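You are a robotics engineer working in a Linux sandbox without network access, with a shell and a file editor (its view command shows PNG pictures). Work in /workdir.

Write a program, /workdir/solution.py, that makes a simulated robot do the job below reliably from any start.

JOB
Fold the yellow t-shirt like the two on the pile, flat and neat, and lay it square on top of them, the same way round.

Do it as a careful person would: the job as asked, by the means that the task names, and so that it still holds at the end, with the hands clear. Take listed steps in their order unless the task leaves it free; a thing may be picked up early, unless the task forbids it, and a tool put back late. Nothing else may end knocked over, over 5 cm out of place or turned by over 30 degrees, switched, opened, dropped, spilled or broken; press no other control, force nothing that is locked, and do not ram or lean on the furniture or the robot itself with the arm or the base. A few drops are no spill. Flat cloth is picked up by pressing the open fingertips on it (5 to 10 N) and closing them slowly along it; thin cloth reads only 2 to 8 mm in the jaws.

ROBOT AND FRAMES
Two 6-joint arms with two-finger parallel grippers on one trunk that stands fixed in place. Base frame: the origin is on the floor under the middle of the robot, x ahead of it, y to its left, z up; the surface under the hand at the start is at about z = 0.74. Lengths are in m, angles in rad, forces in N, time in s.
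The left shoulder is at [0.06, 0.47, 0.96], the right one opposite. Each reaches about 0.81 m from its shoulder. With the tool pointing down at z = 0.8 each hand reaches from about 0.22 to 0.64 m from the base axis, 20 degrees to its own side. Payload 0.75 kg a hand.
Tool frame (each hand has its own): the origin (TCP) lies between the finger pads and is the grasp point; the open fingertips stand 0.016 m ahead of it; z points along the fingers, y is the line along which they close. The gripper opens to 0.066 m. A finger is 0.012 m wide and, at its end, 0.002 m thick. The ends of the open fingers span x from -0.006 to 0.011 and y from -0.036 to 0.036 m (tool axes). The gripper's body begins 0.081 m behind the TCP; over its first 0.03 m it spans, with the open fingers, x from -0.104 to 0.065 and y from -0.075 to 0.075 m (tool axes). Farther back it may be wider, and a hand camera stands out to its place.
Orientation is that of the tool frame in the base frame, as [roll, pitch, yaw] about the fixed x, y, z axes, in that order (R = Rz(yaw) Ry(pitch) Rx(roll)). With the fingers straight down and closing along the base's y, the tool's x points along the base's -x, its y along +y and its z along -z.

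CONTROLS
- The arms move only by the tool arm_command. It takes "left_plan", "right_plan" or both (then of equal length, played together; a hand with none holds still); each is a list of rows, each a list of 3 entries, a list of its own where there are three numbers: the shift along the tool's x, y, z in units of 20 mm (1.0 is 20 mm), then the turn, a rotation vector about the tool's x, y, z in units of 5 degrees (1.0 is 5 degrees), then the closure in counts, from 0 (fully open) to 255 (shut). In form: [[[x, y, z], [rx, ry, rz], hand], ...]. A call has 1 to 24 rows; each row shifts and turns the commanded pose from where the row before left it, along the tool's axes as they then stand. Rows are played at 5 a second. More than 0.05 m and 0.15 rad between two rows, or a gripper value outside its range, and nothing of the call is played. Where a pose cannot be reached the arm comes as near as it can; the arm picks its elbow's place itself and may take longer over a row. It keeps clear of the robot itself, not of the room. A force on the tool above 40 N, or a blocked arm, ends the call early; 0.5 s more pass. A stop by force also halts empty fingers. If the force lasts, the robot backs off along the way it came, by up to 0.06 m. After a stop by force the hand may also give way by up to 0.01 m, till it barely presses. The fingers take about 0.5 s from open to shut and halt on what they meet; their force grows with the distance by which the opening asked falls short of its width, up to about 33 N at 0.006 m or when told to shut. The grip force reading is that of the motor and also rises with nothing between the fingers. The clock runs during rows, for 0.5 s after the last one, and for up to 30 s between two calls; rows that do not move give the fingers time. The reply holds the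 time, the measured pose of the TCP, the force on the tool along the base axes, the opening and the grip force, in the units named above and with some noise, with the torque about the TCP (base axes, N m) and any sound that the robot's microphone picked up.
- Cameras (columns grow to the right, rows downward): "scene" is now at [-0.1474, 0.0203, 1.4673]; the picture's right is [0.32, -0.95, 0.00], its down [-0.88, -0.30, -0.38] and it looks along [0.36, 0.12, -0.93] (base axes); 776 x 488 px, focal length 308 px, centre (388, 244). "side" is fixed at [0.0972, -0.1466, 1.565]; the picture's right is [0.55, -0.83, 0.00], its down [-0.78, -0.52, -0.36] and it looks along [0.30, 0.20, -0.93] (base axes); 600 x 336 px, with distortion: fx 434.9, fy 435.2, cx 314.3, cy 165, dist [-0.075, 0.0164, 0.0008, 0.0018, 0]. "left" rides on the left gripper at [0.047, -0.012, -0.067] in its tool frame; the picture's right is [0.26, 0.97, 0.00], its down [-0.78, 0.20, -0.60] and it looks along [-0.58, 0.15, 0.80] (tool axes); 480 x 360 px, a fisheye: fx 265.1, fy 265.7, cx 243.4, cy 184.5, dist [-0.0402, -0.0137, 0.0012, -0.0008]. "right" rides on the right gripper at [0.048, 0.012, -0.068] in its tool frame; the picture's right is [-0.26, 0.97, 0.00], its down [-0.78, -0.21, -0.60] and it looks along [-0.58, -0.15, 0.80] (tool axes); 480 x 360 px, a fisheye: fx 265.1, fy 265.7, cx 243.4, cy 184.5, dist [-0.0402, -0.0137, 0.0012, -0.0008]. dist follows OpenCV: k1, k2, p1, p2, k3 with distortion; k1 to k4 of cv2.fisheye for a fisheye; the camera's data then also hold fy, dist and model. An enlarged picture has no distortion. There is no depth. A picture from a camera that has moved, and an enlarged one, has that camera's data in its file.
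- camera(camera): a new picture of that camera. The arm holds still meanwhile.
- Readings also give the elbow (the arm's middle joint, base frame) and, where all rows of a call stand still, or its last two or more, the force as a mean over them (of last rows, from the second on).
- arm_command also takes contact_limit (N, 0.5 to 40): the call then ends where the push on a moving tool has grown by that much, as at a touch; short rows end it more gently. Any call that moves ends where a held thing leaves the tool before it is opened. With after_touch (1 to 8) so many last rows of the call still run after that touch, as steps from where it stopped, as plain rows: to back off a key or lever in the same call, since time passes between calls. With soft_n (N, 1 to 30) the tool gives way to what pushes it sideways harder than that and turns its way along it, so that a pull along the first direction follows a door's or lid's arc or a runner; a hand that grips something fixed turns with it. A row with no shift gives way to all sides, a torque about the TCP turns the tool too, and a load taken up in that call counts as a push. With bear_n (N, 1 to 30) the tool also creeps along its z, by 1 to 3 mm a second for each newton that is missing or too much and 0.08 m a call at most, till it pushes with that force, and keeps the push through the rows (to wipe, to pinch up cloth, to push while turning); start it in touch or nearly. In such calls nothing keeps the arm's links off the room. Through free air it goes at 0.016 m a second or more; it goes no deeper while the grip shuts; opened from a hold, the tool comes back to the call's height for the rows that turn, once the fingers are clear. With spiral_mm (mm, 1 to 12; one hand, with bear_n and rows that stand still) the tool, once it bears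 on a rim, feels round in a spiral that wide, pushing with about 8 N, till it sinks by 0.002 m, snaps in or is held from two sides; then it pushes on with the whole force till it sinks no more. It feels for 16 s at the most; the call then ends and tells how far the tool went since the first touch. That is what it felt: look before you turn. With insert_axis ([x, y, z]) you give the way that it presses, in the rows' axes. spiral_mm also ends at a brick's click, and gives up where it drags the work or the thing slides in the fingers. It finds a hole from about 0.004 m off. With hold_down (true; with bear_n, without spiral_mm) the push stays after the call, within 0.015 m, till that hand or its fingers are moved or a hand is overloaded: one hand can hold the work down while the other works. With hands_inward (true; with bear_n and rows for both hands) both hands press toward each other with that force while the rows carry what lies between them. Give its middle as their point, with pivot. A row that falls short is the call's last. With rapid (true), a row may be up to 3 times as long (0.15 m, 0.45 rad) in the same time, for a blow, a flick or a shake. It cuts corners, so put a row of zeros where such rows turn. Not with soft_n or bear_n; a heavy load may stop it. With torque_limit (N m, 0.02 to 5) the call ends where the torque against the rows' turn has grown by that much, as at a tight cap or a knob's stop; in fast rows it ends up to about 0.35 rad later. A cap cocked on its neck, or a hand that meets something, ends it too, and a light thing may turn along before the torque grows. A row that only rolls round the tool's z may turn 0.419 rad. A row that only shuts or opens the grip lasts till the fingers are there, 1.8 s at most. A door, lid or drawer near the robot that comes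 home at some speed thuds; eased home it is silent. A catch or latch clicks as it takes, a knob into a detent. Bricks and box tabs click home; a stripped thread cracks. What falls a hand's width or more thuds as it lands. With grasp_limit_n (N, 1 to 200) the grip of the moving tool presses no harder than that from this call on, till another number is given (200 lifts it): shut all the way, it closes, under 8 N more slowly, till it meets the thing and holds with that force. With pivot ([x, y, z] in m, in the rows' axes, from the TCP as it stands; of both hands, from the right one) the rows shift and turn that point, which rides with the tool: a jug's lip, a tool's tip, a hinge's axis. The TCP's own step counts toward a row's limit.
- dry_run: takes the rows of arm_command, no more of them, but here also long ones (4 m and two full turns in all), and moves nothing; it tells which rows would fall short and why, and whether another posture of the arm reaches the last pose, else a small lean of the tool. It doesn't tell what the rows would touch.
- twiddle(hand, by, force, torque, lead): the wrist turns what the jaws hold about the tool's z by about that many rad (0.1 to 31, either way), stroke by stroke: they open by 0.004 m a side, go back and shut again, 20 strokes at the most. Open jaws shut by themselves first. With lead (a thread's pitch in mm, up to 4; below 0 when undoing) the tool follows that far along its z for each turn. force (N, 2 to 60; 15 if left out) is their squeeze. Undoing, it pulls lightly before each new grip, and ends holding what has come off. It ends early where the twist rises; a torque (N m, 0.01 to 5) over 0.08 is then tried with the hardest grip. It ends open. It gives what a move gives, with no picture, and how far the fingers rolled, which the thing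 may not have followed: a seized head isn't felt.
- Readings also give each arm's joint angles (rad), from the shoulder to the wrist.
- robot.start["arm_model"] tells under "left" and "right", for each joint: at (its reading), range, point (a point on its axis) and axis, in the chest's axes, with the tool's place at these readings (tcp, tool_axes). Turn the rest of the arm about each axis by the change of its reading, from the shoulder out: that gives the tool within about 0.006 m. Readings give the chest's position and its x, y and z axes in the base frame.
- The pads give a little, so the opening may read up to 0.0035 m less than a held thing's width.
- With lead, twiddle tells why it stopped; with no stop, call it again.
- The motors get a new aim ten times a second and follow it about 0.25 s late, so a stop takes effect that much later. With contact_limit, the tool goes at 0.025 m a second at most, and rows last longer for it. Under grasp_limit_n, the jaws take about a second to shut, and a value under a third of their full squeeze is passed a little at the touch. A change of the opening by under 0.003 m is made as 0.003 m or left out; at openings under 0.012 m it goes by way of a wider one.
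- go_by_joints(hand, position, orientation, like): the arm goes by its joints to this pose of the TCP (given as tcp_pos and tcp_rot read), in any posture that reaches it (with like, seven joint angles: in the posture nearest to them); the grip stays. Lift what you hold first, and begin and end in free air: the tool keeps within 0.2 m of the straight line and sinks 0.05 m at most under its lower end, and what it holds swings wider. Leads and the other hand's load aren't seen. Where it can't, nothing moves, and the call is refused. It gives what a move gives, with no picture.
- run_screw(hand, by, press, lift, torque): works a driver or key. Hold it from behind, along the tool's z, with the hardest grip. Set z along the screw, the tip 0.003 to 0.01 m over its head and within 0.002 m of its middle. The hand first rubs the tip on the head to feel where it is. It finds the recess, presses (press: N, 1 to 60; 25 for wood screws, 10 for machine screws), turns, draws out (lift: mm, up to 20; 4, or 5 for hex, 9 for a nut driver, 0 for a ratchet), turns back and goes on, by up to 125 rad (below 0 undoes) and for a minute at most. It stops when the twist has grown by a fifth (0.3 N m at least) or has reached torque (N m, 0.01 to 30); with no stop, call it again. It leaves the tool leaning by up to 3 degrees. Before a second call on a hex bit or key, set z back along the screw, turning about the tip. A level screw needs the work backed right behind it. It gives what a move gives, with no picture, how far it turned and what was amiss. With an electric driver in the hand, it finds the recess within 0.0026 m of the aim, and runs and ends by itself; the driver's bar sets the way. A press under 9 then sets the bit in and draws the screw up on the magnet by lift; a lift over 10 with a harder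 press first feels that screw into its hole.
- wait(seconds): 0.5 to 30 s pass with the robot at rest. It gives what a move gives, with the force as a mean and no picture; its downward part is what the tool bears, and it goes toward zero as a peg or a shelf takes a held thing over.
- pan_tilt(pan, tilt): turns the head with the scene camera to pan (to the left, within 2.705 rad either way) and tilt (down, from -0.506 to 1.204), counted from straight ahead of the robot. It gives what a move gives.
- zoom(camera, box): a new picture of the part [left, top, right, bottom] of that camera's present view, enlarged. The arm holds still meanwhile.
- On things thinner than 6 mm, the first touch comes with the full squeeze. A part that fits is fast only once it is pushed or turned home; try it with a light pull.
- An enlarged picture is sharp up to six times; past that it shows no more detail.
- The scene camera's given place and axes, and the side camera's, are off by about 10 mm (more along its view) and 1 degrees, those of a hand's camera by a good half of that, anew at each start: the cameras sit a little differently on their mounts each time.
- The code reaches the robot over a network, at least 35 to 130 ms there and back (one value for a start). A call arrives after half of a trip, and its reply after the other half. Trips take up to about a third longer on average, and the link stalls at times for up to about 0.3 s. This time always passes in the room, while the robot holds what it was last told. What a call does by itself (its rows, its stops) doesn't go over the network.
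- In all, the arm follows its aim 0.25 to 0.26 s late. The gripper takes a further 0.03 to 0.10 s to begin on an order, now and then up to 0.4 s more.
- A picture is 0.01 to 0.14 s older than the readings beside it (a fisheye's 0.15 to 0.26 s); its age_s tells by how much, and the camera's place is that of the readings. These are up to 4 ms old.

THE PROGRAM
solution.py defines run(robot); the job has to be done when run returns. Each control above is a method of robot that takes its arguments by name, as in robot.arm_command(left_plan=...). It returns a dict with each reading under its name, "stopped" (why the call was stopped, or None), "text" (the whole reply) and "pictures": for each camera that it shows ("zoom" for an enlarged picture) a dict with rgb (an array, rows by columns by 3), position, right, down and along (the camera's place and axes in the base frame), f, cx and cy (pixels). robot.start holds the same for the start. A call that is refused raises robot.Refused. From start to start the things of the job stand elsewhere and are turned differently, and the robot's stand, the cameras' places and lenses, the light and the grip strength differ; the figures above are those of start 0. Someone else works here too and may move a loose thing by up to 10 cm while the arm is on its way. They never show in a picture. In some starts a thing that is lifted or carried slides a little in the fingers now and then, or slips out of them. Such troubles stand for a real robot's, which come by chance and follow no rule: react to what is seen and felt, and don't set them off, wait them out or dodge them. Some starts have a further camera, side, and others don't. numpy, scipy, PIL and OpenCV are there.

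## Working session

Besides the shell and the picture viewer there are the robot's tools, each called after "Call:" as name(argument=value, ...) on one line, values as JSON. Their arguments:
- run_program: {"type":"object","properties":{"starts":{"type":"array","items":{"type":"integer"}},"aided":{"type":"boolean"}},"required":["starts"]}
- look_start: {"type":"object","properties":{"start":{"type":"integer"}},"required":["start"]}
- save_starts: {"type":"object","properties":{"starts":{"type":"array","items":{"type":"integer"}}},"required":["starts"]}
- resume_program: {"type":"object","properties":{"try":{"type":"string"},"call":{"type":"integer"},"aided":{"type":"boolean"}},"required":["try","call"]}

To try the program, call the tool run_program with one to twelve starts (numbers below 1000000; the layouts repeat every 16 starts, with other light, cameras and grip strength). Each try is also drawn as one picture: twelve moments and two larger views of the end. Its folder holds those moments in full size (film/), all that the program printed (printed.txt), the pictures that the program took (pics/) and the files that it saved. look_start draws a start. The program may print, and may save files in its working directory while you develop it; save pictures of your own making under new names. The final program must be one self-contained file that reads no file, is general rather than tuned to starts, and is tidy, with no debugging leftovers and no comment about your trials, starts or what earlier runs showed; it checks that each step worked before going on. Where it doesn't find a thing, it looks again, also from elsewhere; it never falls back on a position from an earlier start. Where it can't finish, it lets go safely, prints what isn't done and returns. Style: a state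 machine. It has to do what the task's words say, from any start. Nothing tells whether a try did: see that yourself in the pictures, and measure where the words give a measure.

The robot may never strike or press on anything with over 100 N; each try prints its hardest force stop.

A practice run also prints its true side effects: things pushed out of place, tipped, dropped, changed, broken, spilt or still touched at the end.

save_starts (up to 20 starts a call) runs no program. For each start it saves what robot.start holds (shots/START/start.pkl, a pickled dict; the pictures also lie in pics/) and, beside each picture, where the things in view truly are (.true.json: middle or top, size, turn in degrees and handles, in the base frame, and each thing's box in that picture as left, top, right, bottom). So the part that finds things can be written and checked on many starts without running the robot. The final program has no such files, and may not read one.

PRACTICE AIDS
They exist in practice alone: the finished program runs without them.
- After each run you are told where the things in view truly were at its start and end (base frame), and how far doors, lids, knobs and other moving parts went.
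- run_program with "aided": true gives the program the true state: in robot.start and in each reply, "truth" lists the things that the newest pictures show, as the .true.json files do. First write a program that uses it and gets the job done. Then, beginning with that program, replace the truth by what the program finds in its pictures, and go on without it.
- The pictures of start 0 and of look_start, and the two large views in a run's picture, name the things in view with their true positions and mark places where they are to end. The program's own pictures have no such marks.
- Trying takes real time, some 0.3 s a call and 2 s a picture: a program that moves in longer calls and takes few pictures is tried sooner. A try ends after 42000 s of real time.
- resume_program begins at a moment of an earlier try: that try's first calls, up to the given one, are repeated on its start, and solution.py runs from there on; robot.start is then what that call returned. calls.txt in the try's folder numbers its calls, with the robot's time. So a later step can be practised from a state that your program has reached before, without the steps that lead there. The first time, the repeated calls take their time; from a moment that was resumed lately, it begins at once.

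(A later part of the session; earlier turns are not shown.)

View /workdir/tmp/a.jpg

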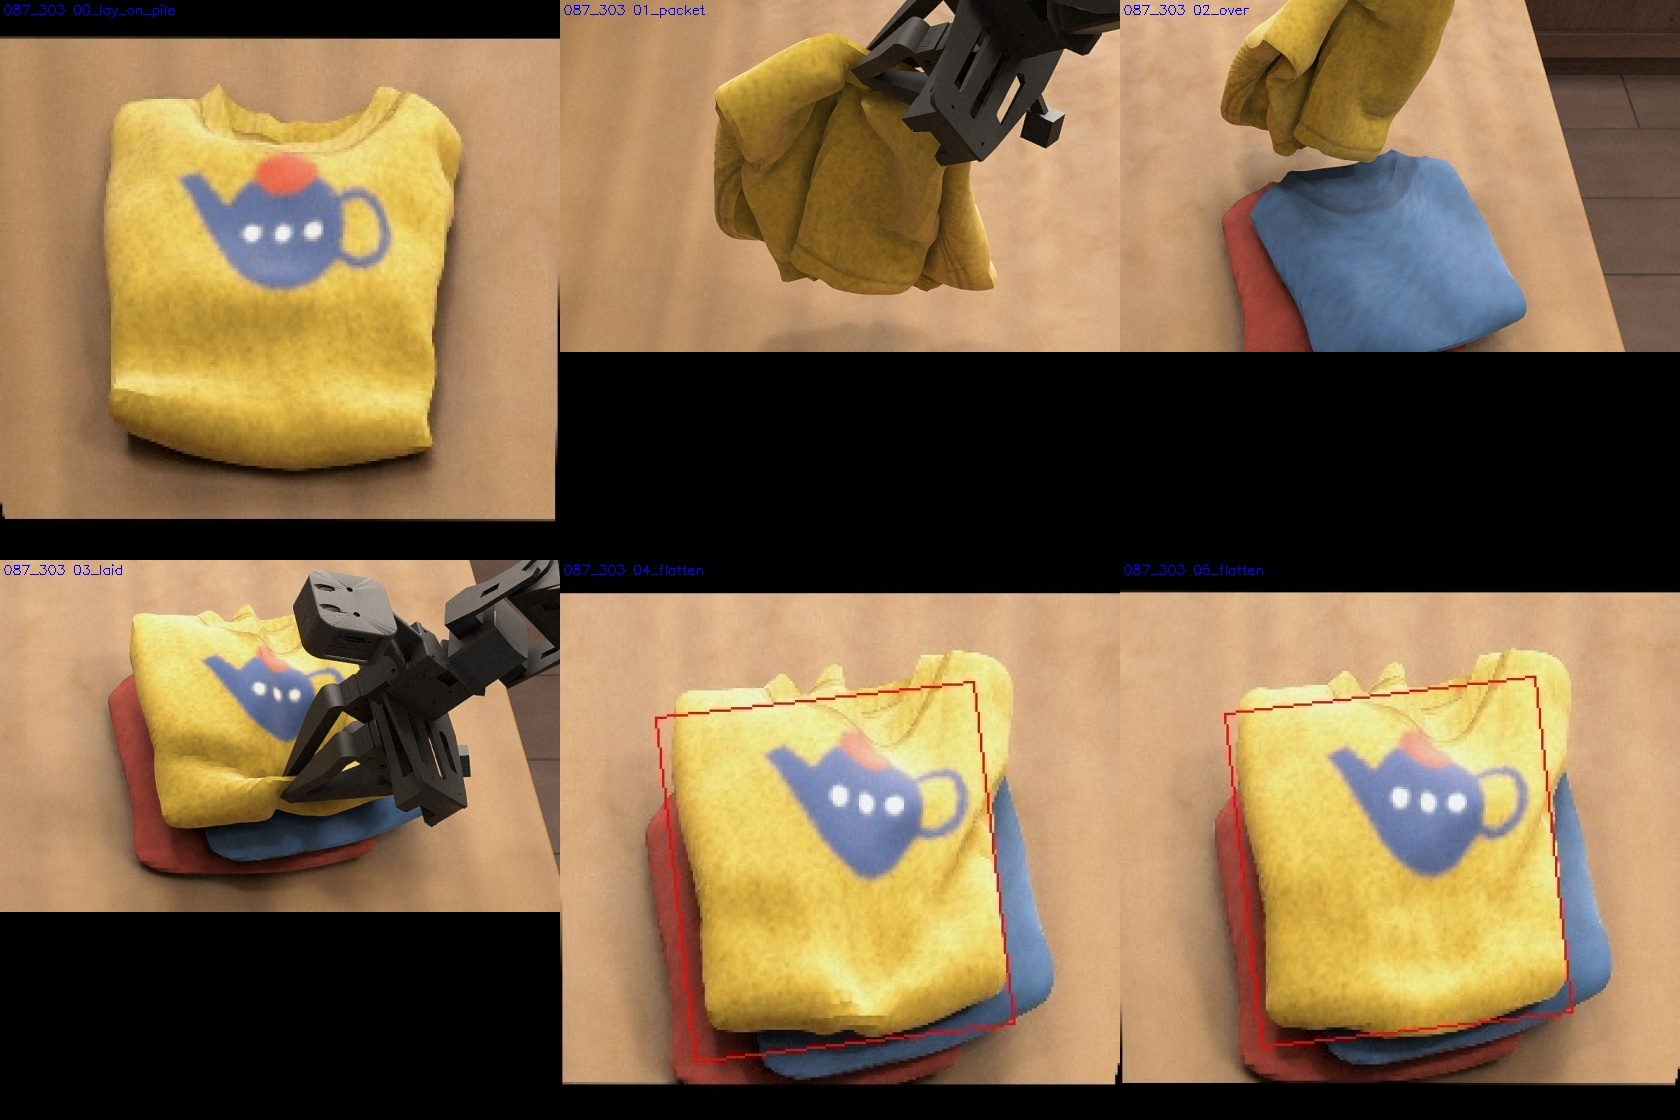

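```bash
cd /workdir; ls; ls dev; wc -l dev/src/*
```

```text
dev
pics
runs
shots
solution.py
start0
tmp
__pycache__
both.py
build.py
cmp.py
combos.py
costs.py
creases.py
e1.py
e2.py
e3.py
e4.py
e5.py
e6.py
e7.py
ed.py
ends.py
feet.py
film.py
folds.py
halves.py
hangs.py
hv.py
isl.py
l10.py
l10b.py
l10c.py
l10d.py
last.sh
lay10.py
layouts.py
lib0.py
mock.py
moved.py
moved2.py
nb.py
off.py
opens.py
pick.py
pleats.py
reach_heap.py
rehang.py
rows.py
seq.sh
shape.py
shape2.py
shifts.py
show.sh
skew.py
sol.py
spans.py
spots.py
spotstat.py
src
src_012
src_013
src_019
src_020
src_025
src_026
src_032
src_038
src_039
src_042
src_053
src_060
src_064
src_069
src_074
src_075
src_076
src_079
src_081
src_084
stack.py
stretch.py
tables.py
touch.py
twist.py
v183.py
vs.py
widths.py
wrist.py
x_cal.py
x_e.py
x_par.py
x_run.py
x_slide.py
x_var.py
  359 dev/src/a_base.py
  107 dev/src/b_camera.py
  122 dev/src/c_scene.py
  191 dev/src/d_shirt.py
  257 dev/src/e_plan.py
  706 dev/src/f_machine.py
   91 dev/src/z_debug.py
 1833 total
```

```bash
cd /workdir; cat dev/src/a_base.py
```

```text
"""Spread a crumpled t-shirt, fold it like the shirts on the pile and lay it on top of them.

The shirt is hung from two far ends till it falls open, and laid face up. Both hands then take it
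along one of its two long creases and lay it down in a zigzag, which tucks both sides and sleeves
under. This strip is lifted by its middle, so that it hangs folded in half, and laid on the pile.
A pile that not both hands can reach is slid nearer first, and back at the end. Each step starts
from a new picture, and each result is measured before the next step begins.
"""
import contextlib
import functools
import itertools
from collections import namedtuple

import cv2
import numpy as np
from scipy import ndimage
from scipy.optimize import least_squares
from scipy.spatial import cKDTree
from scipy.spatial.transform import Rotation
from scipy.stats import siegelslopes

HANDS = ("left", "right")
UP = np.array([0.0, 0.0, 1.0])
TABLE_Z = 0.74
PILE_HEIGHT, PACKET_HEIGHT = 0.04, 0.032     # of the two shirts on the pile, and of a freshly folded one

# The robot.
SHOULDER = {"left": np.array([0.06, 0.47, 0.96]), "right": np.array([0.06, -0.47, 0.96])}
UPPER_ARM, FOREARM = 0.3058, 0.300
LOWEST_UPPER_ARM = np.radians(9.7)
FINGERTIP = np.array([0.002, 0.0, 0.016])       # from the TCP, tool axes
WRIST = np.array([-0.002, 0.0, -0.2157])        # from the fingertip, tool axes
FULL_OPENING = 0.066
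ANY_CLOTH, TWO_LAYERS, FOUR_LAYERS = 0.0006, 0.0025, 0.0052  # the least openings at which shut fingers hold so much
DECK_X, DECK_Z = 0.175, 0.84                    # front edge and top of the robot's own deck
STEEPEST_PITCH = 0.8
FARTHEST_ROLLS = (2.0, 2.85)                    # of the forearm and of the hand
LEAST_WRIST_BEND = 0.17                         # in a straighter wrist these two spin
FASTEST_BEND = 0.22                             # of an elbow in one row; faster, the shoulder lags and the hand dips
# Outer points of a hand, from the fingertip in tool axes.
HAND_HULL = np.array([[x, y * side, z] for side in (-1, 1) for x, y, z in (
    (0.018, 0.030, -0.040), (-0.018, 0.030, -0.040), (0.030, 0.045, -0.070), (-0.030, 0.045, -0.070),
    (0.035, 0.075, -0.097), (-0.035, 0.075, -0.097), (0.063, 0.020, -0.076), (0.040, 0.075, -0.130),
    (-0.080, 0.025, -0.100), (-0.125, 0.025, -0.105), (-0.125, 0.025, -0.150), (-0.045, 0.040, -0.216),
    (0.045, 0.040, -0.216))])


class StepFailed(Exception):
    """A step did not work; the state machine lets go and looks again."""


class NotFound(StepFailed):
    """Something is not in view; the state machine looks again from another pose of the head."""


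class OutOfReach(StepFailed):
    """The hands can make none of these choices of grips; the state machine slides the shirt to where they can."""

    def __init__(self, *choices):
        super().__init__("the shirt lies out of reach")
        self.choices = choices


class GiveUp(Exception):
    """Trying again would not help; the state machine ends, and this tells what is not done."""


# ---------------------------------------------------------------- geometry

def unit(v):
    v = np.asarray(v, float)
    return v / np.linalg.norm(v)


def heading(angle):
    return np.array([np.cos(angle), np.sin(angle)])


def angle_of(v):
    return np.arctan2(v[1], v[0])


def left_of(v):
    return np.array([-v[1], v[0]])


def wrap(angle, period=2 * np.pi):
    return (angle + period / 2) % period - period / 2


def at(xy, height):
    """The point that lies so high over a place on the table."""
    return np.array([xy[0], xy[1], TABLE_Z + height])


def depth_in(polygon, points):
    """How far points lie inside a convex polygon (below zero: outside)."""
    edges = np.roll(polygon, -1, axis=0) - polygon
    normals = np.stack([-edges[:, 1], edges[:, 0]], 1) / np.linalg.norm(edges, axis=1)[:, None]
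    if (polygon.mean(0) - polygon[0]) @ normals[0] < 0:
        normals = -normals
    return (np.asarray(points)[..., :2] @ normals.T - (polygon * normals).sum(1)).min(-1)


class Frame:
    """Axes on the table: v runs from a garment's collar toward its hem, u across it."""

    def __init__(self, origin, along):
        self.origin = np.asarray(origin, float)
        self.v = unit(along)
        self.u = left_of(self.v)

    def world(self, uv):
        return self.origin + np.asarray(uv, float) @ np.array([self.u, self.v])

    def local(self, xy):
        return (np.asarray(xy)[..., :2] - self.origin) @ np.array([self.u, self.v]).T


# ---------------------------------------------------------------- reach

def tool_rotation(yaw, pitch=0.0):
    """Fingers down, closing across the heading yaw, and pitched to point along that heading."""
    return Rotation.from_euler("ZY", [yaw, np.pi - pitch])


def azimuth(hand, point):
    return angle_of(np.asarray(point)[:2] - SHOULDER[hand][:2])


def nearer_hand(xy):
    return HANDS[int(xy[1] < 0)]


def wrist_range(height):
    """How far from the shoulder's axis the wrist gets at a height over the shoulder."""
    straight = np.sqrt(np.maximum((UPPER_ARM + FOREARM - 0.005) ** 2 - height ** 2, 0))
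    drop = np.maximum(UPPER_ARM * np.sin(LOWEST_UPPER_ARM) - height, 0)
    bent = UPPER_ARM * np.cos(LOWEST_UPPER_ARM) + np.sqrt(np.maximum(FOREARM ** 2 - drop ** 2, 0))
    return np.minimum(straight, bent)


def reach_margin(hand, tip, rot):
    wrist = tip + rot.apply(WRIST) - SHOULDER[hand]
    return wrist_range(wrist[..., 2]) - np.hypot(wrist[..., 0], wrist[..., 1])


def elbow_bend(hand, tip, rot):
    way = np.linalg.norm(tip + rot.apply(WRIST) - SHOULDER[hand])
    return 2 * np.arccos(min(way / (UPPER_ARM + FOREARM), 1.0))


def longest_tilt(height):
    """The tool's tilt that reaches farthest with the hand still clear of the table."""
    return np.interp(height, [0.0, 0.02, 0.06, 0.25], [STEEPEST_PITCH, 0.9, 1.1, 1.5])


def best_margin(hand, xy, height):
    """The reach to spare at places over the table when the tool tilts as far as it may."""
    tilt = longest_tilt(height)
    wrist_height = TABLE_Z + height - WRIST[2] * np.cos(tilt) - SHOULDER[hand][2]
    limit = wrist_range(wrist_height) - WRIST[2] * np.sin(tilt)
    return limit - np.linalg.norm(np.asarray(xy) - SHOULDER[hand][:2], axis=-1)


def within_reach(hand, tip):
    """A point that lies a little beyond a hand's reach, drawn in toward its shoulder."""
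    missing = np.clip(0.003 - best_margin(hand, tip[:2], tip[2] - TABLE_Z), 0.0, 0.03)
    return tip - np.r_[missing * heading(azimuth(hand, tip)), 0.0]


def leaned(hand, tip, rot):
    """The orientation nearest to rot in which the hand reaches tip."""
    if reach_margin(hand, tip, rot) >= 0:
        return rot
    tilt = longest_tilt(tip[2] - TABLE_Z)
    goal = np.r_[heading(azimuth(hand, tip)) * np.sin(tilt), -np.cos(tilt)]
    fingers = rot.apply(UP)
    turn = unit(np.cross(fingers, goal) + 1e-9) * np.arccos(np.clip(fingers @ goal, -1, 1))
    options = Rotation.from_rotvec(np.linspace(0, 1, 41)[:, None] * turn) * rot
    reached = np.flatnonzero(reach_margin(hand, tip, options) >= 0)
    if not len(reached):
        raise StepFailed(f"the {hand} hand cannot reach {np.round(tip, 3)}")
    return options[int(reached[0])]


def swung(hand, tip, rot):
    """The least turn of rot about the vertical with which the hand reaches tip, or comes nearest to it."""
    turn = wrap(azimuth(hand, tip) - angle_of(rot.apply(UP)))
    options = Rotation.from_rotvec(np.linspace(0, turn, 41)[:, None] * UP) * rot
    return options[int(np.minimum(reach_margin(hand, tip, options), 0.002).argmax())]


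def forearm_points(hand, tip, rot):
    """Points on the forearm's axis, from the wrist to the elbow, which stands upward."""
    wrist = tip + rot.apply(WRIST)
    way = wrist - SHOULDER[hand]
    along = (UPPER_ARM ** 2 - FOREARM ** 2 + way @ way) / (2 * np.linalg.norm(way))
    rise = np.sqrt(max(UPPER_ARM ** 2 - along ** 2, 0))
    elbow = SHOULDER[hand] + along * unit(way) + rise * unit(UP - way * way[2] / (way @ way))
    return np.linspace(wrist, elbow, 16)


def untwisted(hand, tip, rot):
    """rot, turned toward straight down as far as the wrist needs to stay bent and to keep off its rolls' ends."""
    fingers = rot.apply(UP)
    turn = unit(np.cross(fingers, -UP) + 1e-9) * np.arccos(np.clip(-fingers[2], -1, 1))
    for share in np.linspace(0, 1, 31):
        option = Rotation.from_rotvec(share * turn) * rot
        wrist, *_, elbow = forearm_points(hand, tip, option)
        along, beside = unit(wrist - elbow), np.r_[left_of(heading(azimuth(hand, wrist))), 0.0]
        bend = np.array([np.cross(beside, along), beside, along]) @ option.as_matrix()
        rolls = np.abs([angle_of(bend[:, 2]), angle_of(-bend[2])])
        if (rolls < FARTHEST_ROLLS).all() and bend[2, 2] < np.cos(LEAST_WRIST_BEND):
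            return option
    return rot


def hand_points(tip, rot):
    return tip + rot.apply(HAND_HULL)


def depth_in_deck(points):
    return np.minimum(DECK_X + 0.018 - points[..., 0], DECK_Z + 0.015 - points[..., 2]).max(-1)


def feasible(hand, tip, rot):
    """The orientation nearest to rot in which the hand reaches tip and leans clear of the robot's deck."""
    for lean in np.arange(0, 1.1, 0.03):
        option = leaned(hand, tip, untwisted(hand, tip, Rotation.from_rotvec([0, lean, 0]) * rot))
        if depth_in_deck(hand_points(tip, option)) < 0:
            return option
    raise StepFailed(f"the {hand} hand would touch the robot's deck")


def hands_gap(first, second):
    """The free distance between two hands, each given as (tip, rot), along the line between them."""
    a, b = hand_points(*first), hand_points(*second)
    line = unit((b.mean(0) - a.mean(0)) * [1, 1, 0])
    return (b @ line).min() - (a @ line).max()


def forearms_gap(poses):
    """How near a forearm's axis comes to the other hand; poses maps both hands to (tip, rot)."""
    return min(cKDTree(forearm_points(one, *poses[one])).query(hand_points(*poses[other]))[0].min()
               for one, other in (HANDS, HANDS[::-1]))


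# ---------------------------------------------------------------- arms

Waypoint = namedtuple("Waypoint", "tip rot opening", defaults=(None, None, None))


class Arms:
    """Moves both hands through fingertip waypoints and keeps track of what they were told."""

    def __init__(self, robot):
        self.robot = robot
        self.reading = robot.start
        self.offset = {hand: np.zeros(3) for hand in HANDS}
        self.aim = {hand: self.measured(hand) for hand in HANDS}

    def shift_readings(self, offsets):
        """Takes into account that the fingertips truly lie beside where they are read."""
        for hand, offset in offsets.items():
            self.offset[hand] = self.offset[hand] + np.r_[offset, 0.0]
            self.aim[hand] = self.aim[hand]._replace(tip=self.aim[hand].tip + np.r_[offset, 0.0])

    def measured(self, hand):
        rot = Rotation.from_euler("xyz", self.reading[f"{hand}_tcp_rot"])
        tip = np.array(self.reading[f"{hand}_tcp_pos"]) + rot.apply(FINGERTIP) + self.offset[hand]
        return Waypoint(tip, rot, self.reading[f"{hand}_opening"])

    def lag(self, hand):
        return self.measured(hand).tip - self.aim[hand].tip

    def height(self, hand):
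        return self.measured(hand).tip[2] - TABLE_Z

    def holds(self, hand, least=ANY_CLOTH):
        return self.aim[hand].opening < 0.001 and self.measured(hand).opening > least

    def bearing(self, hand):
        """The force with which a sinking hand bears on what is under it, beyond the friction in its joints."""
        return self.reading[f"{hand}_ft_force"][2] - 4.0

    def span(self):
        return np.linalg.norm(self.measured("left").tip - self.measured("right").tip)

    def is_twisted(self, hand):
        """Whether the forearm has rolled far round, as it does where the wrist passes through straight."""
        return abs(self.reading[f"{hand}_joint angles"][4]) > 1.3

    def go_by_joints(self, hand, goal):
        """Takes an empty hand to a waypoint in the arm's usual posture, whatever a stop has made of its aim."""
        self.reading = self.robot.go_by_joints(
            hand=hand, position=(goal.tip - self.offset[hand] - goal.rot.apply(FINGERTIP)).tolist(),
            orientation=goal.rot.as_euler("xyz").tolist(), like=self.robot.start[f"{hand}_joint angles"])
        self.aim[hand] = goal._replace(opening=self.aim[hand].opening)
        log("   by joints", hand, self.lag(hand), self.reading["stopped"], self.reading[f"{hand}_joint angles"])  #D

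    def move(self, routes, speed=0.24):
        """Routes maps hands to equally many waypoints; what a waypoint leaves out is kept."""
        last = {hand: self.aim[hand] for hand in routes}
        steps = []
        for targets in zip(*routes.values()):
            goal = {hand: Waypoint(*(old if new is None else new for old, new in zip(last[hand], target)))
                    for hand, target in zip(routes, targets)}
            steps += self._between(last, goal, speed * 0.2)
            last = goal
        last = {hand: self.aim[hand] for hand in routes}
        rows = []
        for step in steps:
            goal = {}
            for hand, (tip, rot, opening) in step.items():
                tip = within_reach(hand, tip - self.offset[hand])
                goal[hand] = Waypoint(tip + self.offset[hand], feasible(hand, tip, rot), opening)
            bending = max(abs(elbow_bend(hand, *goal[hand][:2]) - elbow_bend(hand, *last[hand][:2])) for hand in goal)
            rows += self._between(last, goal, 0.0485, bending / FASTEST_BEND)
            last = goal
        for first in range(0, len(rows), 24):
            self._play(rows[first:first + 24])

    @staticmethod
    def _between(start, goal, longest, fewest=1):
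        turns = {hand: (start[hand].rot.inv() * goal[hand].rot).as_rotvec() for hand in goal}
        count = max(fewest, 1)
        for hand, turn in turns.items():
            way = np.linalg.norm(goal[hand].tip - start[hand].tip)
            angle = np.linalg.norm(turn)
            count = max(count, (way + 0.016 * angle) / 0.0495, way / longest - 1e-6, angle / 0.147)
        count = int(np.ceil(count))
        return [{hand: Waypoint(start[hand].tip + (goal[hand].tip - start[hand].tip) * share,
                                start[hand].rot * Rotation.from_rotvec(turn * share), goal[hand].opening)
                 for hand, turn in turns.items()} for share in np.arange(1, count + 1) / count]

    def _play(self, rows):
        plans = {}
        for hand in rows[0]:
            plan, old = [], self.aim[hand]
            for new in (row[hand] for row in rows):
                shift = new.tip - new.rot.apply(FINGERTIP) - old.tip + old.rot.apply(FINGERTIP)
                closure = np.clip(255 * (1 - new.opening / FULL_OPENING), 0, 255)
                plan.append([(old.rot.inv().apply(shift) / 0.02).tolist(),
                             ((old.rot.inv() * new.rot).as_rotvec() / np.radians(5)).tolist(), int(closure)])
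                old = new
            plans[f"{hand}_plan"] = plan
        self.reading = self.robot.arm_command(**plans)
        self.aim.update(rows[-1])
        log_move(self, rows)  #D
        missing = max(np.linalg.norm(self.lag(hand)) for hand in rows[0])
        if self.reading["stopped"] or "short by" in self.reading["text"] or missing > 0.05:
            log("   TEXT", [l for l in self.reading["text"].splitlines() if not l.startswith(("left", "right_", "right j", "chest", "head")) or "reach" in l])  #D
            for hand in rows[0]:
                reached = self.measured(hand)
                opening = reached.opening if reached.opening > 0.009 else self.aim[hand].opening
                self.aim[hand] = reached._replace(opening=opening)
            if self.reading["stopped"] or missing > 0.025:
                raise StepFailed(self.reading["stopped"] or "a hand fell short of its way")
```

```bash
cd /workdir; cat dev/src/b_camera.py dev/src/c_scene.py dev/src/d_shirt.py
```

```text
# ---------------------------------------------------------------- camera

class View:
    """A picture with its camera, whose place and axes carry the correction found for them."""

    def __init__(self, picture, correction=np.zeros(6)):
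        self.picture = picture
        self.rgb = picture["rgb"]
        self.position = np.asarray(picture["position"]) + correction[:3]
        axes = np.array([picture["right"], picture["down"], picture["along"]], float)
        self.axes = Rotation.from_rotvec(correction[3:]).apply(axes)
        self.focal = picture["f"]
        self.centre = np.array([picture["cx"], picture["cy"]])

    def pixel(self, points):
        seen = (np.asarray(points) - self.position) @ self.axes.T
        return self.centre + self.focal * seen[..., :2] / seen[..., 2:]

    def pixels_per_metre(self, point):
        return self.focal / ((point - self.position) @ self.axes[2])

    def ray(self, pixels):
        return self.axes[2] + (np.asarray(pixels) - self.centre) / self.focal @ self.axes[:2]

    def place(self, pixels, height):
        """Where pixels lie on the level that is so high over the table."""
        ray = self.ray(pixels)
        return self.position[:2] + ray[..., :2] * (TABLE_Z + height - self.position[2]) / ray[..., 2:]

    def sample(self, points):
        """The colours at a grid of points; black where the picture does not reach."""
        pixels = self.pixel(points).astype(np.float32)
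        return cv2.remap(self.rgb, pixels[..., 0], pixels[..., 1], cv2.INTER_LINEAR)


class Plan:
    """A picture redrawn as seen from straight above, on one level over the table."""

    def __init__(self, view, centre, half, cell, height=0.005):
        self.view, self.centre, self.cell = view, np.asarray(centre, float), cell
        self.count = int(half / cell)
        steps = (self.count - np.arange(2 * self.count)) * cell
        self.xy = np.stack(np.meshgrid(centre[0] + steps, centre[1] + steps, indexing="ij"), -1)
        self.rgb = view.sample(np.dstack([self.xy, np.full(self.xy.shape[:2], TABLE_Z + height)]))

    def world(self, pixels):
        return self.centre + (self.count - np.asarray(pixels)[..., ::-1]) * self.cell

    def pixel(self, xy):
        return (self.count - (np.asarray(xy)[..., :2] - self.centre) / self.cell)[..., ::-1]

    def read(self, image, xy):
        column, row = np.moveaxis(self.pixel(xy), -1, 0)
        return ndimage.map_coordinates(image, [row, column], order=1, mode="nearest")

    def fill(self, polygon):
        mask = np.zeros(self.xy.shape[:2], np.uint8)
        return cv2.fillPoly(mask, [np.round(self.pixel(polygon)).astype(np.int32)], 1) > 0


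def find_fingertip(view, hand):
    """The pixel of the shut fingers' point, a dark wedge near where the hand is read; or None."""
    cell, reach, radius = 0.0005, 160, 50
    expected = view.pixel(hand.tip)
    ahead = unit(expected - view.pixel(hand.tip - 0.03 * hand.rot.apply(UP)))
    axes = np.array([ahead, left_of(ahead)]) * cell * view.pixels_per_metre(hand.tip)
    grid = np.stack(np.meshgrid(*[np.arange(-reach, reach + 1)] * 2), -1)
    pixels = (expected + grid @ axes).astype(np.float32)
    patch = cv2.remap(view.rgb, pixels[..., 0], pixels[..., 1], cv2.INTER_LINEAR, borderMode=cv2.BORDER_REPLICATE)
    bright = patch.max(2)
    dark = (bright < 0.55 * np.median(bright[:, reach:])).astype(np.uint8)
    outline = largest_contour(cv2.morphologyEx(dark, cv2.MORPH_OPEN, np.ones((3, 3), np.uint8)))
    if not len(outline):
        return None
    dark = cv2.fillPoly(np.zeros(dark.shape, np.float32), [outline], 1.0)
    x, y = np.meshgrid(*[np.arange(-radius, radius + 1)] * 2)
    distance, bearing = np.hypot(x, y), np.degrees(np.abs(np.arctan2(y, x)))
    inside, around = (distance <= radius) & (bearing > 160), (distance <= radius) & (bearing < 135)
    weights = (inside / inside.sum() - 3 * around / around.sum()) / (0.5 + distance / radius)
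    fit = cv2.filter2D(dark, -1, (weights / weights[inside].sum()).astype(np.float32))[radius:-radius, radius:-radius]
    if fit.max() < 0.75:
        return None
    best = max(grid[radius:-radius, radius:-radius][fit >= 0.75], key=lambda place: place[0])
    point = grid[(np.linalg.norm(grid - best, axis=-1) < radius) & (dark > 0)]
    return expected + (point[point[:, 0] >= point[:, 0].max() - 3].mean(0) - [1, 0]) @ axes


def solve_camera(sightings):
    """The camera's correction and each hand's own offset, from four or more sightings that agree; or None.

    A sighting is (hand, tip, picture, pixel).
    """
    def misfit(x, used):
        errors = []
        for hand, tip, picture, pixel in used:
            view = View(picture, x[:6])
            offset = x[6:8] if hand == "left" else x[8:]
            errors += list((view.pixel(tip + np.r_[offset, 0]) - pixel) / view.pixels_per_metre(tip) / 0.002)
        return np.r_[errors, x[:3] / 0.012, x[3:6] / 0.02, x[6:] / 0.004]

    for count in range(len(sightings), 3, -1):
        fit = min((least_squares(misfit, np.zeros(10), x_scale=0.01, args=(used,))
                   for used in itertools.combinations(sightings, count)), key=lambda fit: fit.cost)
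        log("   camera", count, fit.x, f"cost {fit.cost:.1f} worst {np.abs(fit.fun[:-10]).max() * 2:.1f} mm")  #D
        if np.abs(fit.fun[:-10]).max() < 2.5 and fit.cost < 20:
            return fit.x[:6], {"left": fit.x[6:8], "right": fit.x[8:]}
    return None
# ---------------------------------------------------------------- what lies on the table

def colour_logs(rgb, blur=0.8):
    return np.log(cv2.GaussianBlur(rgb.astype(np.float32), (0, 0), blur) + 8).transpose(2, 0, 1)


def disc(radius):
    return cv2.getStructuringElement(cv2.MORPH_ELLIPSE, (2 * int(radius) + 1,) * 2)


def largest_contour(mask):
    contours = cv2.findContours(mask.astype(np.uint8), cv2.RETR_EXTERNAL, cv2.CHAIN_APPROX_NONE)[0]
    return max(contours, key=cv2.contourArea)[:, 0] if contours else np.zeros((0, 2), np.int32)


def area_of(outline):
    return cv2.contourArea(outline.astype(np.float32)) if len(outline) > 2 else 0.0


def find_table(plan, inside):
    """The corners of the table around a point: each side is the longest straight edge at which light wood ends."""
    _, green, blue = colour_logs(plan.rgb, 1.2)
    fall = np.dstack(np.gradient(3 * green - 2 * blue))
    edge = (np.linalg.norm(fall, axis=-1) > 0.06) & (green > np.percentile(green, 75) - 0.8)
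    edge &= ndimage.binary_erosion(plan.rgb.any(-1) & (blue_mask(plan) == 0), disc(4))
    points, facing = plan.xy[edge] - inside, angle_of(fall[edge].T)
    turns, marks = np.radians(np.arange(360)), np.arange(0.05, 1.2, plan.cell)
    votes = [np.histogram(points[np.abs(wrap(facing - turn)) < 0.3] @ heading(turn), marks)[0] for turn in turns]
    votes = ndimage.convolve1d(votes, [1, 2, 2, 1], axis=1)
    first = votes.max(1).reshape(4, 90).sum(0).argmax()
    normals, distances = [], []
    for near in (first + 90 * np.arange(4)[:, None] + np.arange(-3, 4)) % 360:
        best = near[votes[near].max(1).argmax()]
        normals.append(heading(turns[best]))
        distances.append(marks[votes[best].argmax() + 1 if votes[best].max() * plan.cell > 1.0 else -1])
    return inside + [np.linalg.solve([normals[i - 1], normals[i]], [distances[i - 1], distances[i]]) for i in range(4)]


def yellow_mask(plan):
    """What is yellower than the table around it, which turns yellowish in strong light; gaps in glare are closed."""
    red, green, blue = colour_logs(plan.rgb)
    yellow = 2 * green - red - blue
    small = cv2.resize(yellow, None, fx=plan.cell / 0.008, fy=plan.cell / 0.008, interpolation=cv2.INTER_AREA)
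    bare = (small < 0.33) & (small > -0.02)
    for _ in range(3):
        weight = cv2.GaussianBlur(bare.astype(np.float32), (0, 0), 5)
        level = cv2.GaussianBlur(small * bare, (0, 0), 5) / (weight + 1e-3)
        bare &= small < level + 0.1
    excess = yellow - cv2.resize(level, yellow.shape[::-1])
    glare = plan.rgb[..., 1] > 248
    mask = cv2.morphologyEx((excess > np.where(glare, 0.17, 0.27)).astype(np.uint8), cv2.MORPH_OPEN, disc(1))
    return mask | glare & cv2.morphologyEx(mask, cv2.MORPH_CLOSE, disc(0.015 / plan.cell))


def blue_mask(plan):
    red, _, blue = colour_logs(plan.rgb)
    return cv2.morphologyEx((blue - red > 0.12).astype(np.uint8), cv2.MORPH_OPEN, disc(1))


def resampled(outline, step=0.003):
    """A closed outline with evenly spaced points, running counter-clockwise."""
    if cv2.contourArea(outline.astype(np.float32), oriented=True) < 0:
        outline = outline[::-1]
    closed = ndimage.gaussian_filter1d(outline, 1.0, axis=0, mode="wrap")
    closed = np.vstack([closed, closed[:1]])
    run = np.r_[0, np.cumsum(np.linalg.norm(np.diff(closed, axis=0), axis=1))]
    marks = np.arange(0, run[-1], step)
    return np.stack([np.interp(marks, run, column) for column in closed.T], 1)


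def outward_normals(outline, span=3):
    tangent = np.roll(outline, -span, axis=0) - np.roll(outline, span, axis=0)
    return np.stack([tangent[:, 1], -tangent[:, 0]], 1) / (np.linalg.norm(tangent, axis=1)[:, None] + 1e-9)


def true_outline(plan, outline, thickness):
    """A thick thing's outline without what its rounded edge hides behind it in a slanted view."""
    normals = outward_normals(outline, 5)
    slant = ((outline - plan.view.position[:2]) * normals).sum(1) / (plan.view.position[2] - TABLE_Z)
    return outline - normals * (thickness / 2 * (np.hypot(1, slant) - 1))[:, None]


def extent_of(outline, frame):
    """The lowest and the highest (u, v) of an outline, without its small bumps."""
    return np.percentile(frame.local(outline), [6, 94], axis=0)


class Box:
    """The rectangle that a folded garment fills; its frame lies in the middle."""

    def __init__(self, outline, along):
        turns = angle_of(along) + np.radians(np.arange(-45, 45, 0.5))
        normals = outward_normals(outline, 6)
        bearings = np.arctan2(normals[:, 1], normals[:, 0])
        votes = np.exp(-(wrap(bearings - turns[:, None], np.pi / 2) / 0.15) ** 2).sum(1)
        frame = Frame(outline.mean(0), heading(turns[votes.argmax()]))
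        low, high = extent_of(outline, frame)
        self.frame = Frame(frame.world((low + high) / 2), frame.v)
        self.size = high - low
        self.outline = outline

    def corners(self, margin=0.0):
        return self.frame.world(np.array([[-1, -1], [1, -1], [1, 1], [-1, 1]]) * (self.size / 2 + margin))


def find_pile(view, centre, half, cell):
    """The top shirt of the pile; its collar is at the end with cut corners and a seam on top."""
    plan = Plan(view, centre, half, cell, 0.75 * PILE_HEIGHT)
    outline = plan.world(largest_contour(blue_mask(plan)))
    if not 0.022 < area_of(outline) < 0.055:
        return None
    outline = true_outline(plan, resampled(outline), PILE_HEIGHT / 2)
    box = Box(outline, [1, 0])
    green = colour_logs(plan.rgb, 0.0015 / cell)[1]
    seams = np.abs(cv2.Laplacian(green, -1))
    inner = plan.fill(box.corners(-0.02))
    gaps = cKDTree(outline).query(box.corners())[0]
    gaps = gaps + np.roll(gaps, -1)
    ends = (box.corners() + np.roll(box.corners(), -1, axis=0)) / 2
    lines = np.array([seams[inner & (np.linalg.norm(plan.xy - end, axis=-1) < 0.055)].mean() for end in ends])
    log("   pile ends", 1000 * gaps, lines / lines.mean())  #D
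    return Box(outline, box.frame.origin - ends[(gaps * lines).argmax()])
# ---------------------------------------------------------------- the shirt

# Its pattern, in a Frame whose origin lies between the collar's tips.
HALF_WIDTH, LENGTH, ARMPIT = 0.145, 0.385, 0.16
COLLAR_TIP = 0.047
SHOULDER_END = np.array([0.115, 0.04])
SLEEVE_END = np.array([0.2, 0.13])
UPPER_HALF = np.array([[0.0, 0.004], [COLLAR_TIP, -0.002], [0.06, 0.011], [0.14, 0.048], [0.22, 0.097], [0.182, 0.166]])
SLEEVE_AXIS = 0.5
CREASE, HALF_LENGTH = 0.078, 0.19               # the u of the long creases, and the v of the cross fold
HEM_GRIP = 0.12
PRINT_OFFSET = -0.006                           # the u of the print's middle
SIDES = (1, -1)

Match = namedtuple("Match", "frame score")


def pattern_of(halves):
    """Points along the outline with their outward normals, from each side's lines of corners.

    The lines are given as for the side with positive u, and run from the collar toward the hem.
    """
    points, normals = [], []
    for side, lines in halves.items():
        for line in lines:
            for start, end in zip(line, line[1:]):
                way = np.subtract(end, start)
                count = max(round(np.linalg.norm(way) / 0.008), 1)
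                points += [(start + way * (i + 0.5) / count) * [side, 1] for i in range(count)]
                normals += [-left_of(unit(way)) * [side, 1]] * count
    return np.array(points), np.array(normals)


HEM_PATTERN = pattern_of({side: [[(HALF_WIDTH, LENGTH - 0.12), (HALF_WIDTH, LENGTH), (0.0, LENGTH)]] for side in SIDES})
UPPER_PATTERN = pattern_of({side: [UPPER_HALF] for side in SIDES})


def find_print(plan, outline):
    """The blue of the print on the shirt's chest: blue patches that lie within the yellow outline's hull."""
    hull = plan.fill(cv2.convexHull(outline.astype(np.float32))[:, 0])
    inner = cv2.erode(hull.astype(np.uint8), disc(0.006 / plan.cell))
    labels, count = ndimage.label(blue_mask(plan))
    shares = ndimage.mean(inner, labels, np.arange(1, count + 1)) if count else []
    return np.isin(labels, np.flatnonzero(np.asarray(shares) > 0.5) + 1).astype(np.uint8)


def from_line(values):
    """How far evenly spaced values lie from the straight line that most of them follow."""
    slope, offset = siegelslopes(values)
    return values - offset - slope * np.arange(len(values))


class Shirt:
    """The yellow shirt as one picture shows it."""

    def __init__(self, plan):
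        self.plan = plan
        yellow = yellow_mask(plan)
        outline = plan.world(largest_contour(yellow))
        if area_of(outline) < 0.005:
            raise NotFound("the yellow shirt is not in view")
        motif = find_print(plan, outline)
        self.shows_print = motif.sum() * plan.cell ** 2 > 1e-4
        self.print_centre = plan.xy[motif > 0].mean(0) if self.shows_print else np.zeros(2)
        near = cv2.dilate(motif, disc(0.02 / plan.cell))
        outline = plan.world(largest_contour(
            yellow | near & cv2.morphologyEx(yellow | motif, cv2.MORPH_CLOSE, disc(0.02 / plan.cell))))
        self.area = area_of(outline)
        self.mask = plan.fill(outline)
        self.outline = resampled(outline)
        self.centre = plan.xy[self.mask].mean(0)
        self.distance = plan.cell * (ndimage.distance_transform_edt(~self.mask)
                                     - ndimage.distance_transform_edt(self.mask))

    def _fit(self, pattern, poses, slack):
        """For each pose of a pattern, the share of its points that lie on an edge facing their way."""
        v = np.stack([np.cos(poses[:, 2]), np.sin(poses[:, 2])], -1)[:, None]
        u = v[..., ::-1] * [-1, 1]
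        points = poses[:, None, :2] + pattern[0][:, :1] * u + pattern[0][:, 1:] * v
        normals = pattern[1][:, :1] * u + pattern[1][:, 1:] * v
        outer, inner = (self.plan.read(self.distance, points + normals * step) for step in (0.003, -0.003))
        misfit = np.hypot((outer + inner) / 2, 2 * np.minimum(outer - inner - 0.003, 0))
        return np.exp(-(misfit / slack) ** 2).mean(1)

    def match(self, pattern):
        """The frame in which a pattern fits the outline best."""
        middle = pattern[0].mean(0)
        pattern = (pattern[0] - middle, pattern[1])
        normals = outward_normals(self.outline, 8)[::2]
        poses = []
        for point, normal in zip(pattern[0][::3], pattern[1][::3]):
            angles = np.arctan2(normals[:, 1], normals[:, 0]) - angle_of(normal[::-1])
            v = heading(angles).T
            poses.append(np.column_stack([self.outline[::2] - point[0] * v[:, ::-1] * [-1, 1] - point[1] * v, angles]))
        poses = np.vstack(poses)
        steps = np.stack(np.meshgrid(*[np.arange(-2, 3)] * 3), -1).reshape(-1, 3)
        matches = []
        for pose in poses[np.argsort(-self._fit(pattern, poses, 0.012))[:12]]:
            for size in (0.004, 0.002, 0.0007):
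                tried = pose + steps * [size, size, 8 * size]
                shares = self._fit(pattern, tried, 0.008)
                pose = tried[shares.argmax()]
            frame = Frame(pose[:2], heading(pose[2]))
            matches.append(Match(Frame(frame.world(-middle), frame.v), shares.max()))
        return max(matches, key=lambda match: match.score)

    def collar(self, axis):
        """The frame between the collar's two tips, near the top of another frame's axis, and how far they stand out."""
        points = axis.local(self.outline)
        bulge = ((self.outline - (np.roll(self.outline, 6, 0) + np.roll(self.outline, -6, 0)) / 2)
                 * outward_normals(self.outline, 6)).sum(1)
        aside, down = np.abs(points[:, 0]), points[:, 1]
        near = np.flatnonzero((down < down[aside < 0.07].min() + 0.03) & (aside < 0.1))
        first, second = (a.ravel() for a in np.meshgrid(near, near))
        apart, middle = points[second] - points[first], (points[first] + points[second]) / 2
        fits = (np.abs(apart - [2 * COLLAR_TIP, 0.0]) < [0.017, 0.022]).all(1) & (np.abs(middle[:, 0]) < 0.04)
        scores = fits * np.sqrt(np.maximum(bulge[first], 0) * np.maximum(bulge[second], 0))
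        return Match(Frame(axis.world(middle[scores.argmax()]), axis.v), scores.max())

    def side_edge(self, frame, side, low, high):
        """How far out the outline lies on one side, at stations along the shirt."""
        u, v = frame.local(self.outline).T
        return np.array([np.max(side * u[np.abs(v - station) < 0.005], initial=-1.0)
                         for station in np.arange(low, high + 1e-6, 0.01)])

    def end_edge(self, frame, end, u):
        """Where the outline crosses the line u, at the collar's end (-1) or the hem's (1)."""
        across, v = frame.local(self.outline).T
        return end * np.max(end * v[np.abs(across - u) < 0.003], initial=-1.0)

    def far_ends(self):
        """The two points of a heap that lie farthest apart, the nearer first, each with the way it sticks out.

        On the side away from the camera the outline is that of raised cloth, which truly lies nearer.
        """
        camera = self.plan.view.position
        slant = (self.outline - camera[:2]) / (camera[2] - TABLE_Z)
        facing = (outward_normals(self.outline, 8) * slant).sum(1) / np.linalg.norm(slant, axis=1)
        points = self.outline - slant * (0.028 * np.maximum(facing, 0) ** 1.5)[:, None]
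        gaps = np.linalg.norm(points[:, None] - points, axis=-1)
        ends = sorted(np.unravel_index(gaps.argmax(), gaps.shape), key=lambda i: points[i, 0])
        return [(points[i], self.way_out(self.outline[i])) for i in ends]

    def way_out(self, end):
        """The way in which the cloth sticks out at a point of its outline."""
        cloth = self.plan.xy[self.mask]
        return unit(end - cloth[np.linalg.norm(cloth - end, axis=1) < 0.04].mean(0))

    def sleeve_end(self, frame, side):
        """The middle of what lies farthest out along one sleeve."""
        points = frame.local(self.outline)
        extent = points @ [side * np.cos(SLEEVE_AXIS), np.sin(SLEEVE_AXIS)] - (points[:, 1] > ARMPIT + 0.05)
        return self.tip_by(extent - 3 * np.maximum(HALF_WIDTH + 0.01 - side * points[:, 0], 0))

    def tip_by(self, extent):
        """The middle of the piece of the outline whose points have the greatest extent."""
        near = np.linalg.norm(self.outline - self.outline[extent.argmax()], axis=1) < 0.07
        return self.outline[near & (extent > extent.max() - 0.008)].mean(0)

    def widest_points(self, frame):
        """Where the shirt reaches out farthest to each side."""
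        return [self.tip_by(side * frame.local(self.outline)[:, 0]) for side in SIDES]

    def sleeve_ends(self, hem):
        """The ends of both sleeves, found by the hem's frame or else by the pattern of the shirt's top; or none."""
        if hem:
            ends = self.widest_points(hem)
            return ends if np.abs(hem.local(ends)[:, 0]).min() > HALF_WIDTH + 0.021 else []
        frame, score = self.match(UPPER_PATTERN)
        log(f"   upper {score:.2f}")  #D
        return [self.sleeve_end(frame, side) for side in SIDES] if score > 0.6 and self.area > 0.05 else []

    def limb_ends(self):
        """The ends of two narrow parts that stick far out of a heap; or none."""
        extent = self.plan.read(self.plan.cell * ndimage.distance_transform_edt(self.distance > -0.048), self.outline)
        other = extent * (np.linalg.norm(self.outline - self.tip_by(extent), axis=1) > 0.2)
        return [self.tip_by(extent), self.tip_by(other)] if other.max() > 0.09 and self.area > 0.04 else []

    def neighbouring_corners(self, choose):
        """Of a shirt laid down from a diagonal: the corner that hung lowest, and one end chosen by its distance."""
        ends = [end for end, _ in self.far_ends()]
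        right, left = sorted(ends, key=lambda end: end[1])
        aside = (self.outline - right) @ left_of(unit(left - right))
        corner = self.tip_by(aside)
        return [corner, choose(ends, key=lambda end: np.linalg.norm(end - corner))] if aside.max() > 0.07 else []

    def has_moved(self, plan):
        """Whether a newer picture, with the hands in it, shows yellow cloth where there was none."""
        lit = plan.rgb[..., 1] > 0.45 * np.median(self.plan.rgb[self.mask, 1])
        seen = plan.xy[(yellow_mask(plan) > 0) & lit]
        return (self.plan.read(self.distance, seen) > 0.008).sum() * plan.cell ** 2 > 0.0006
```

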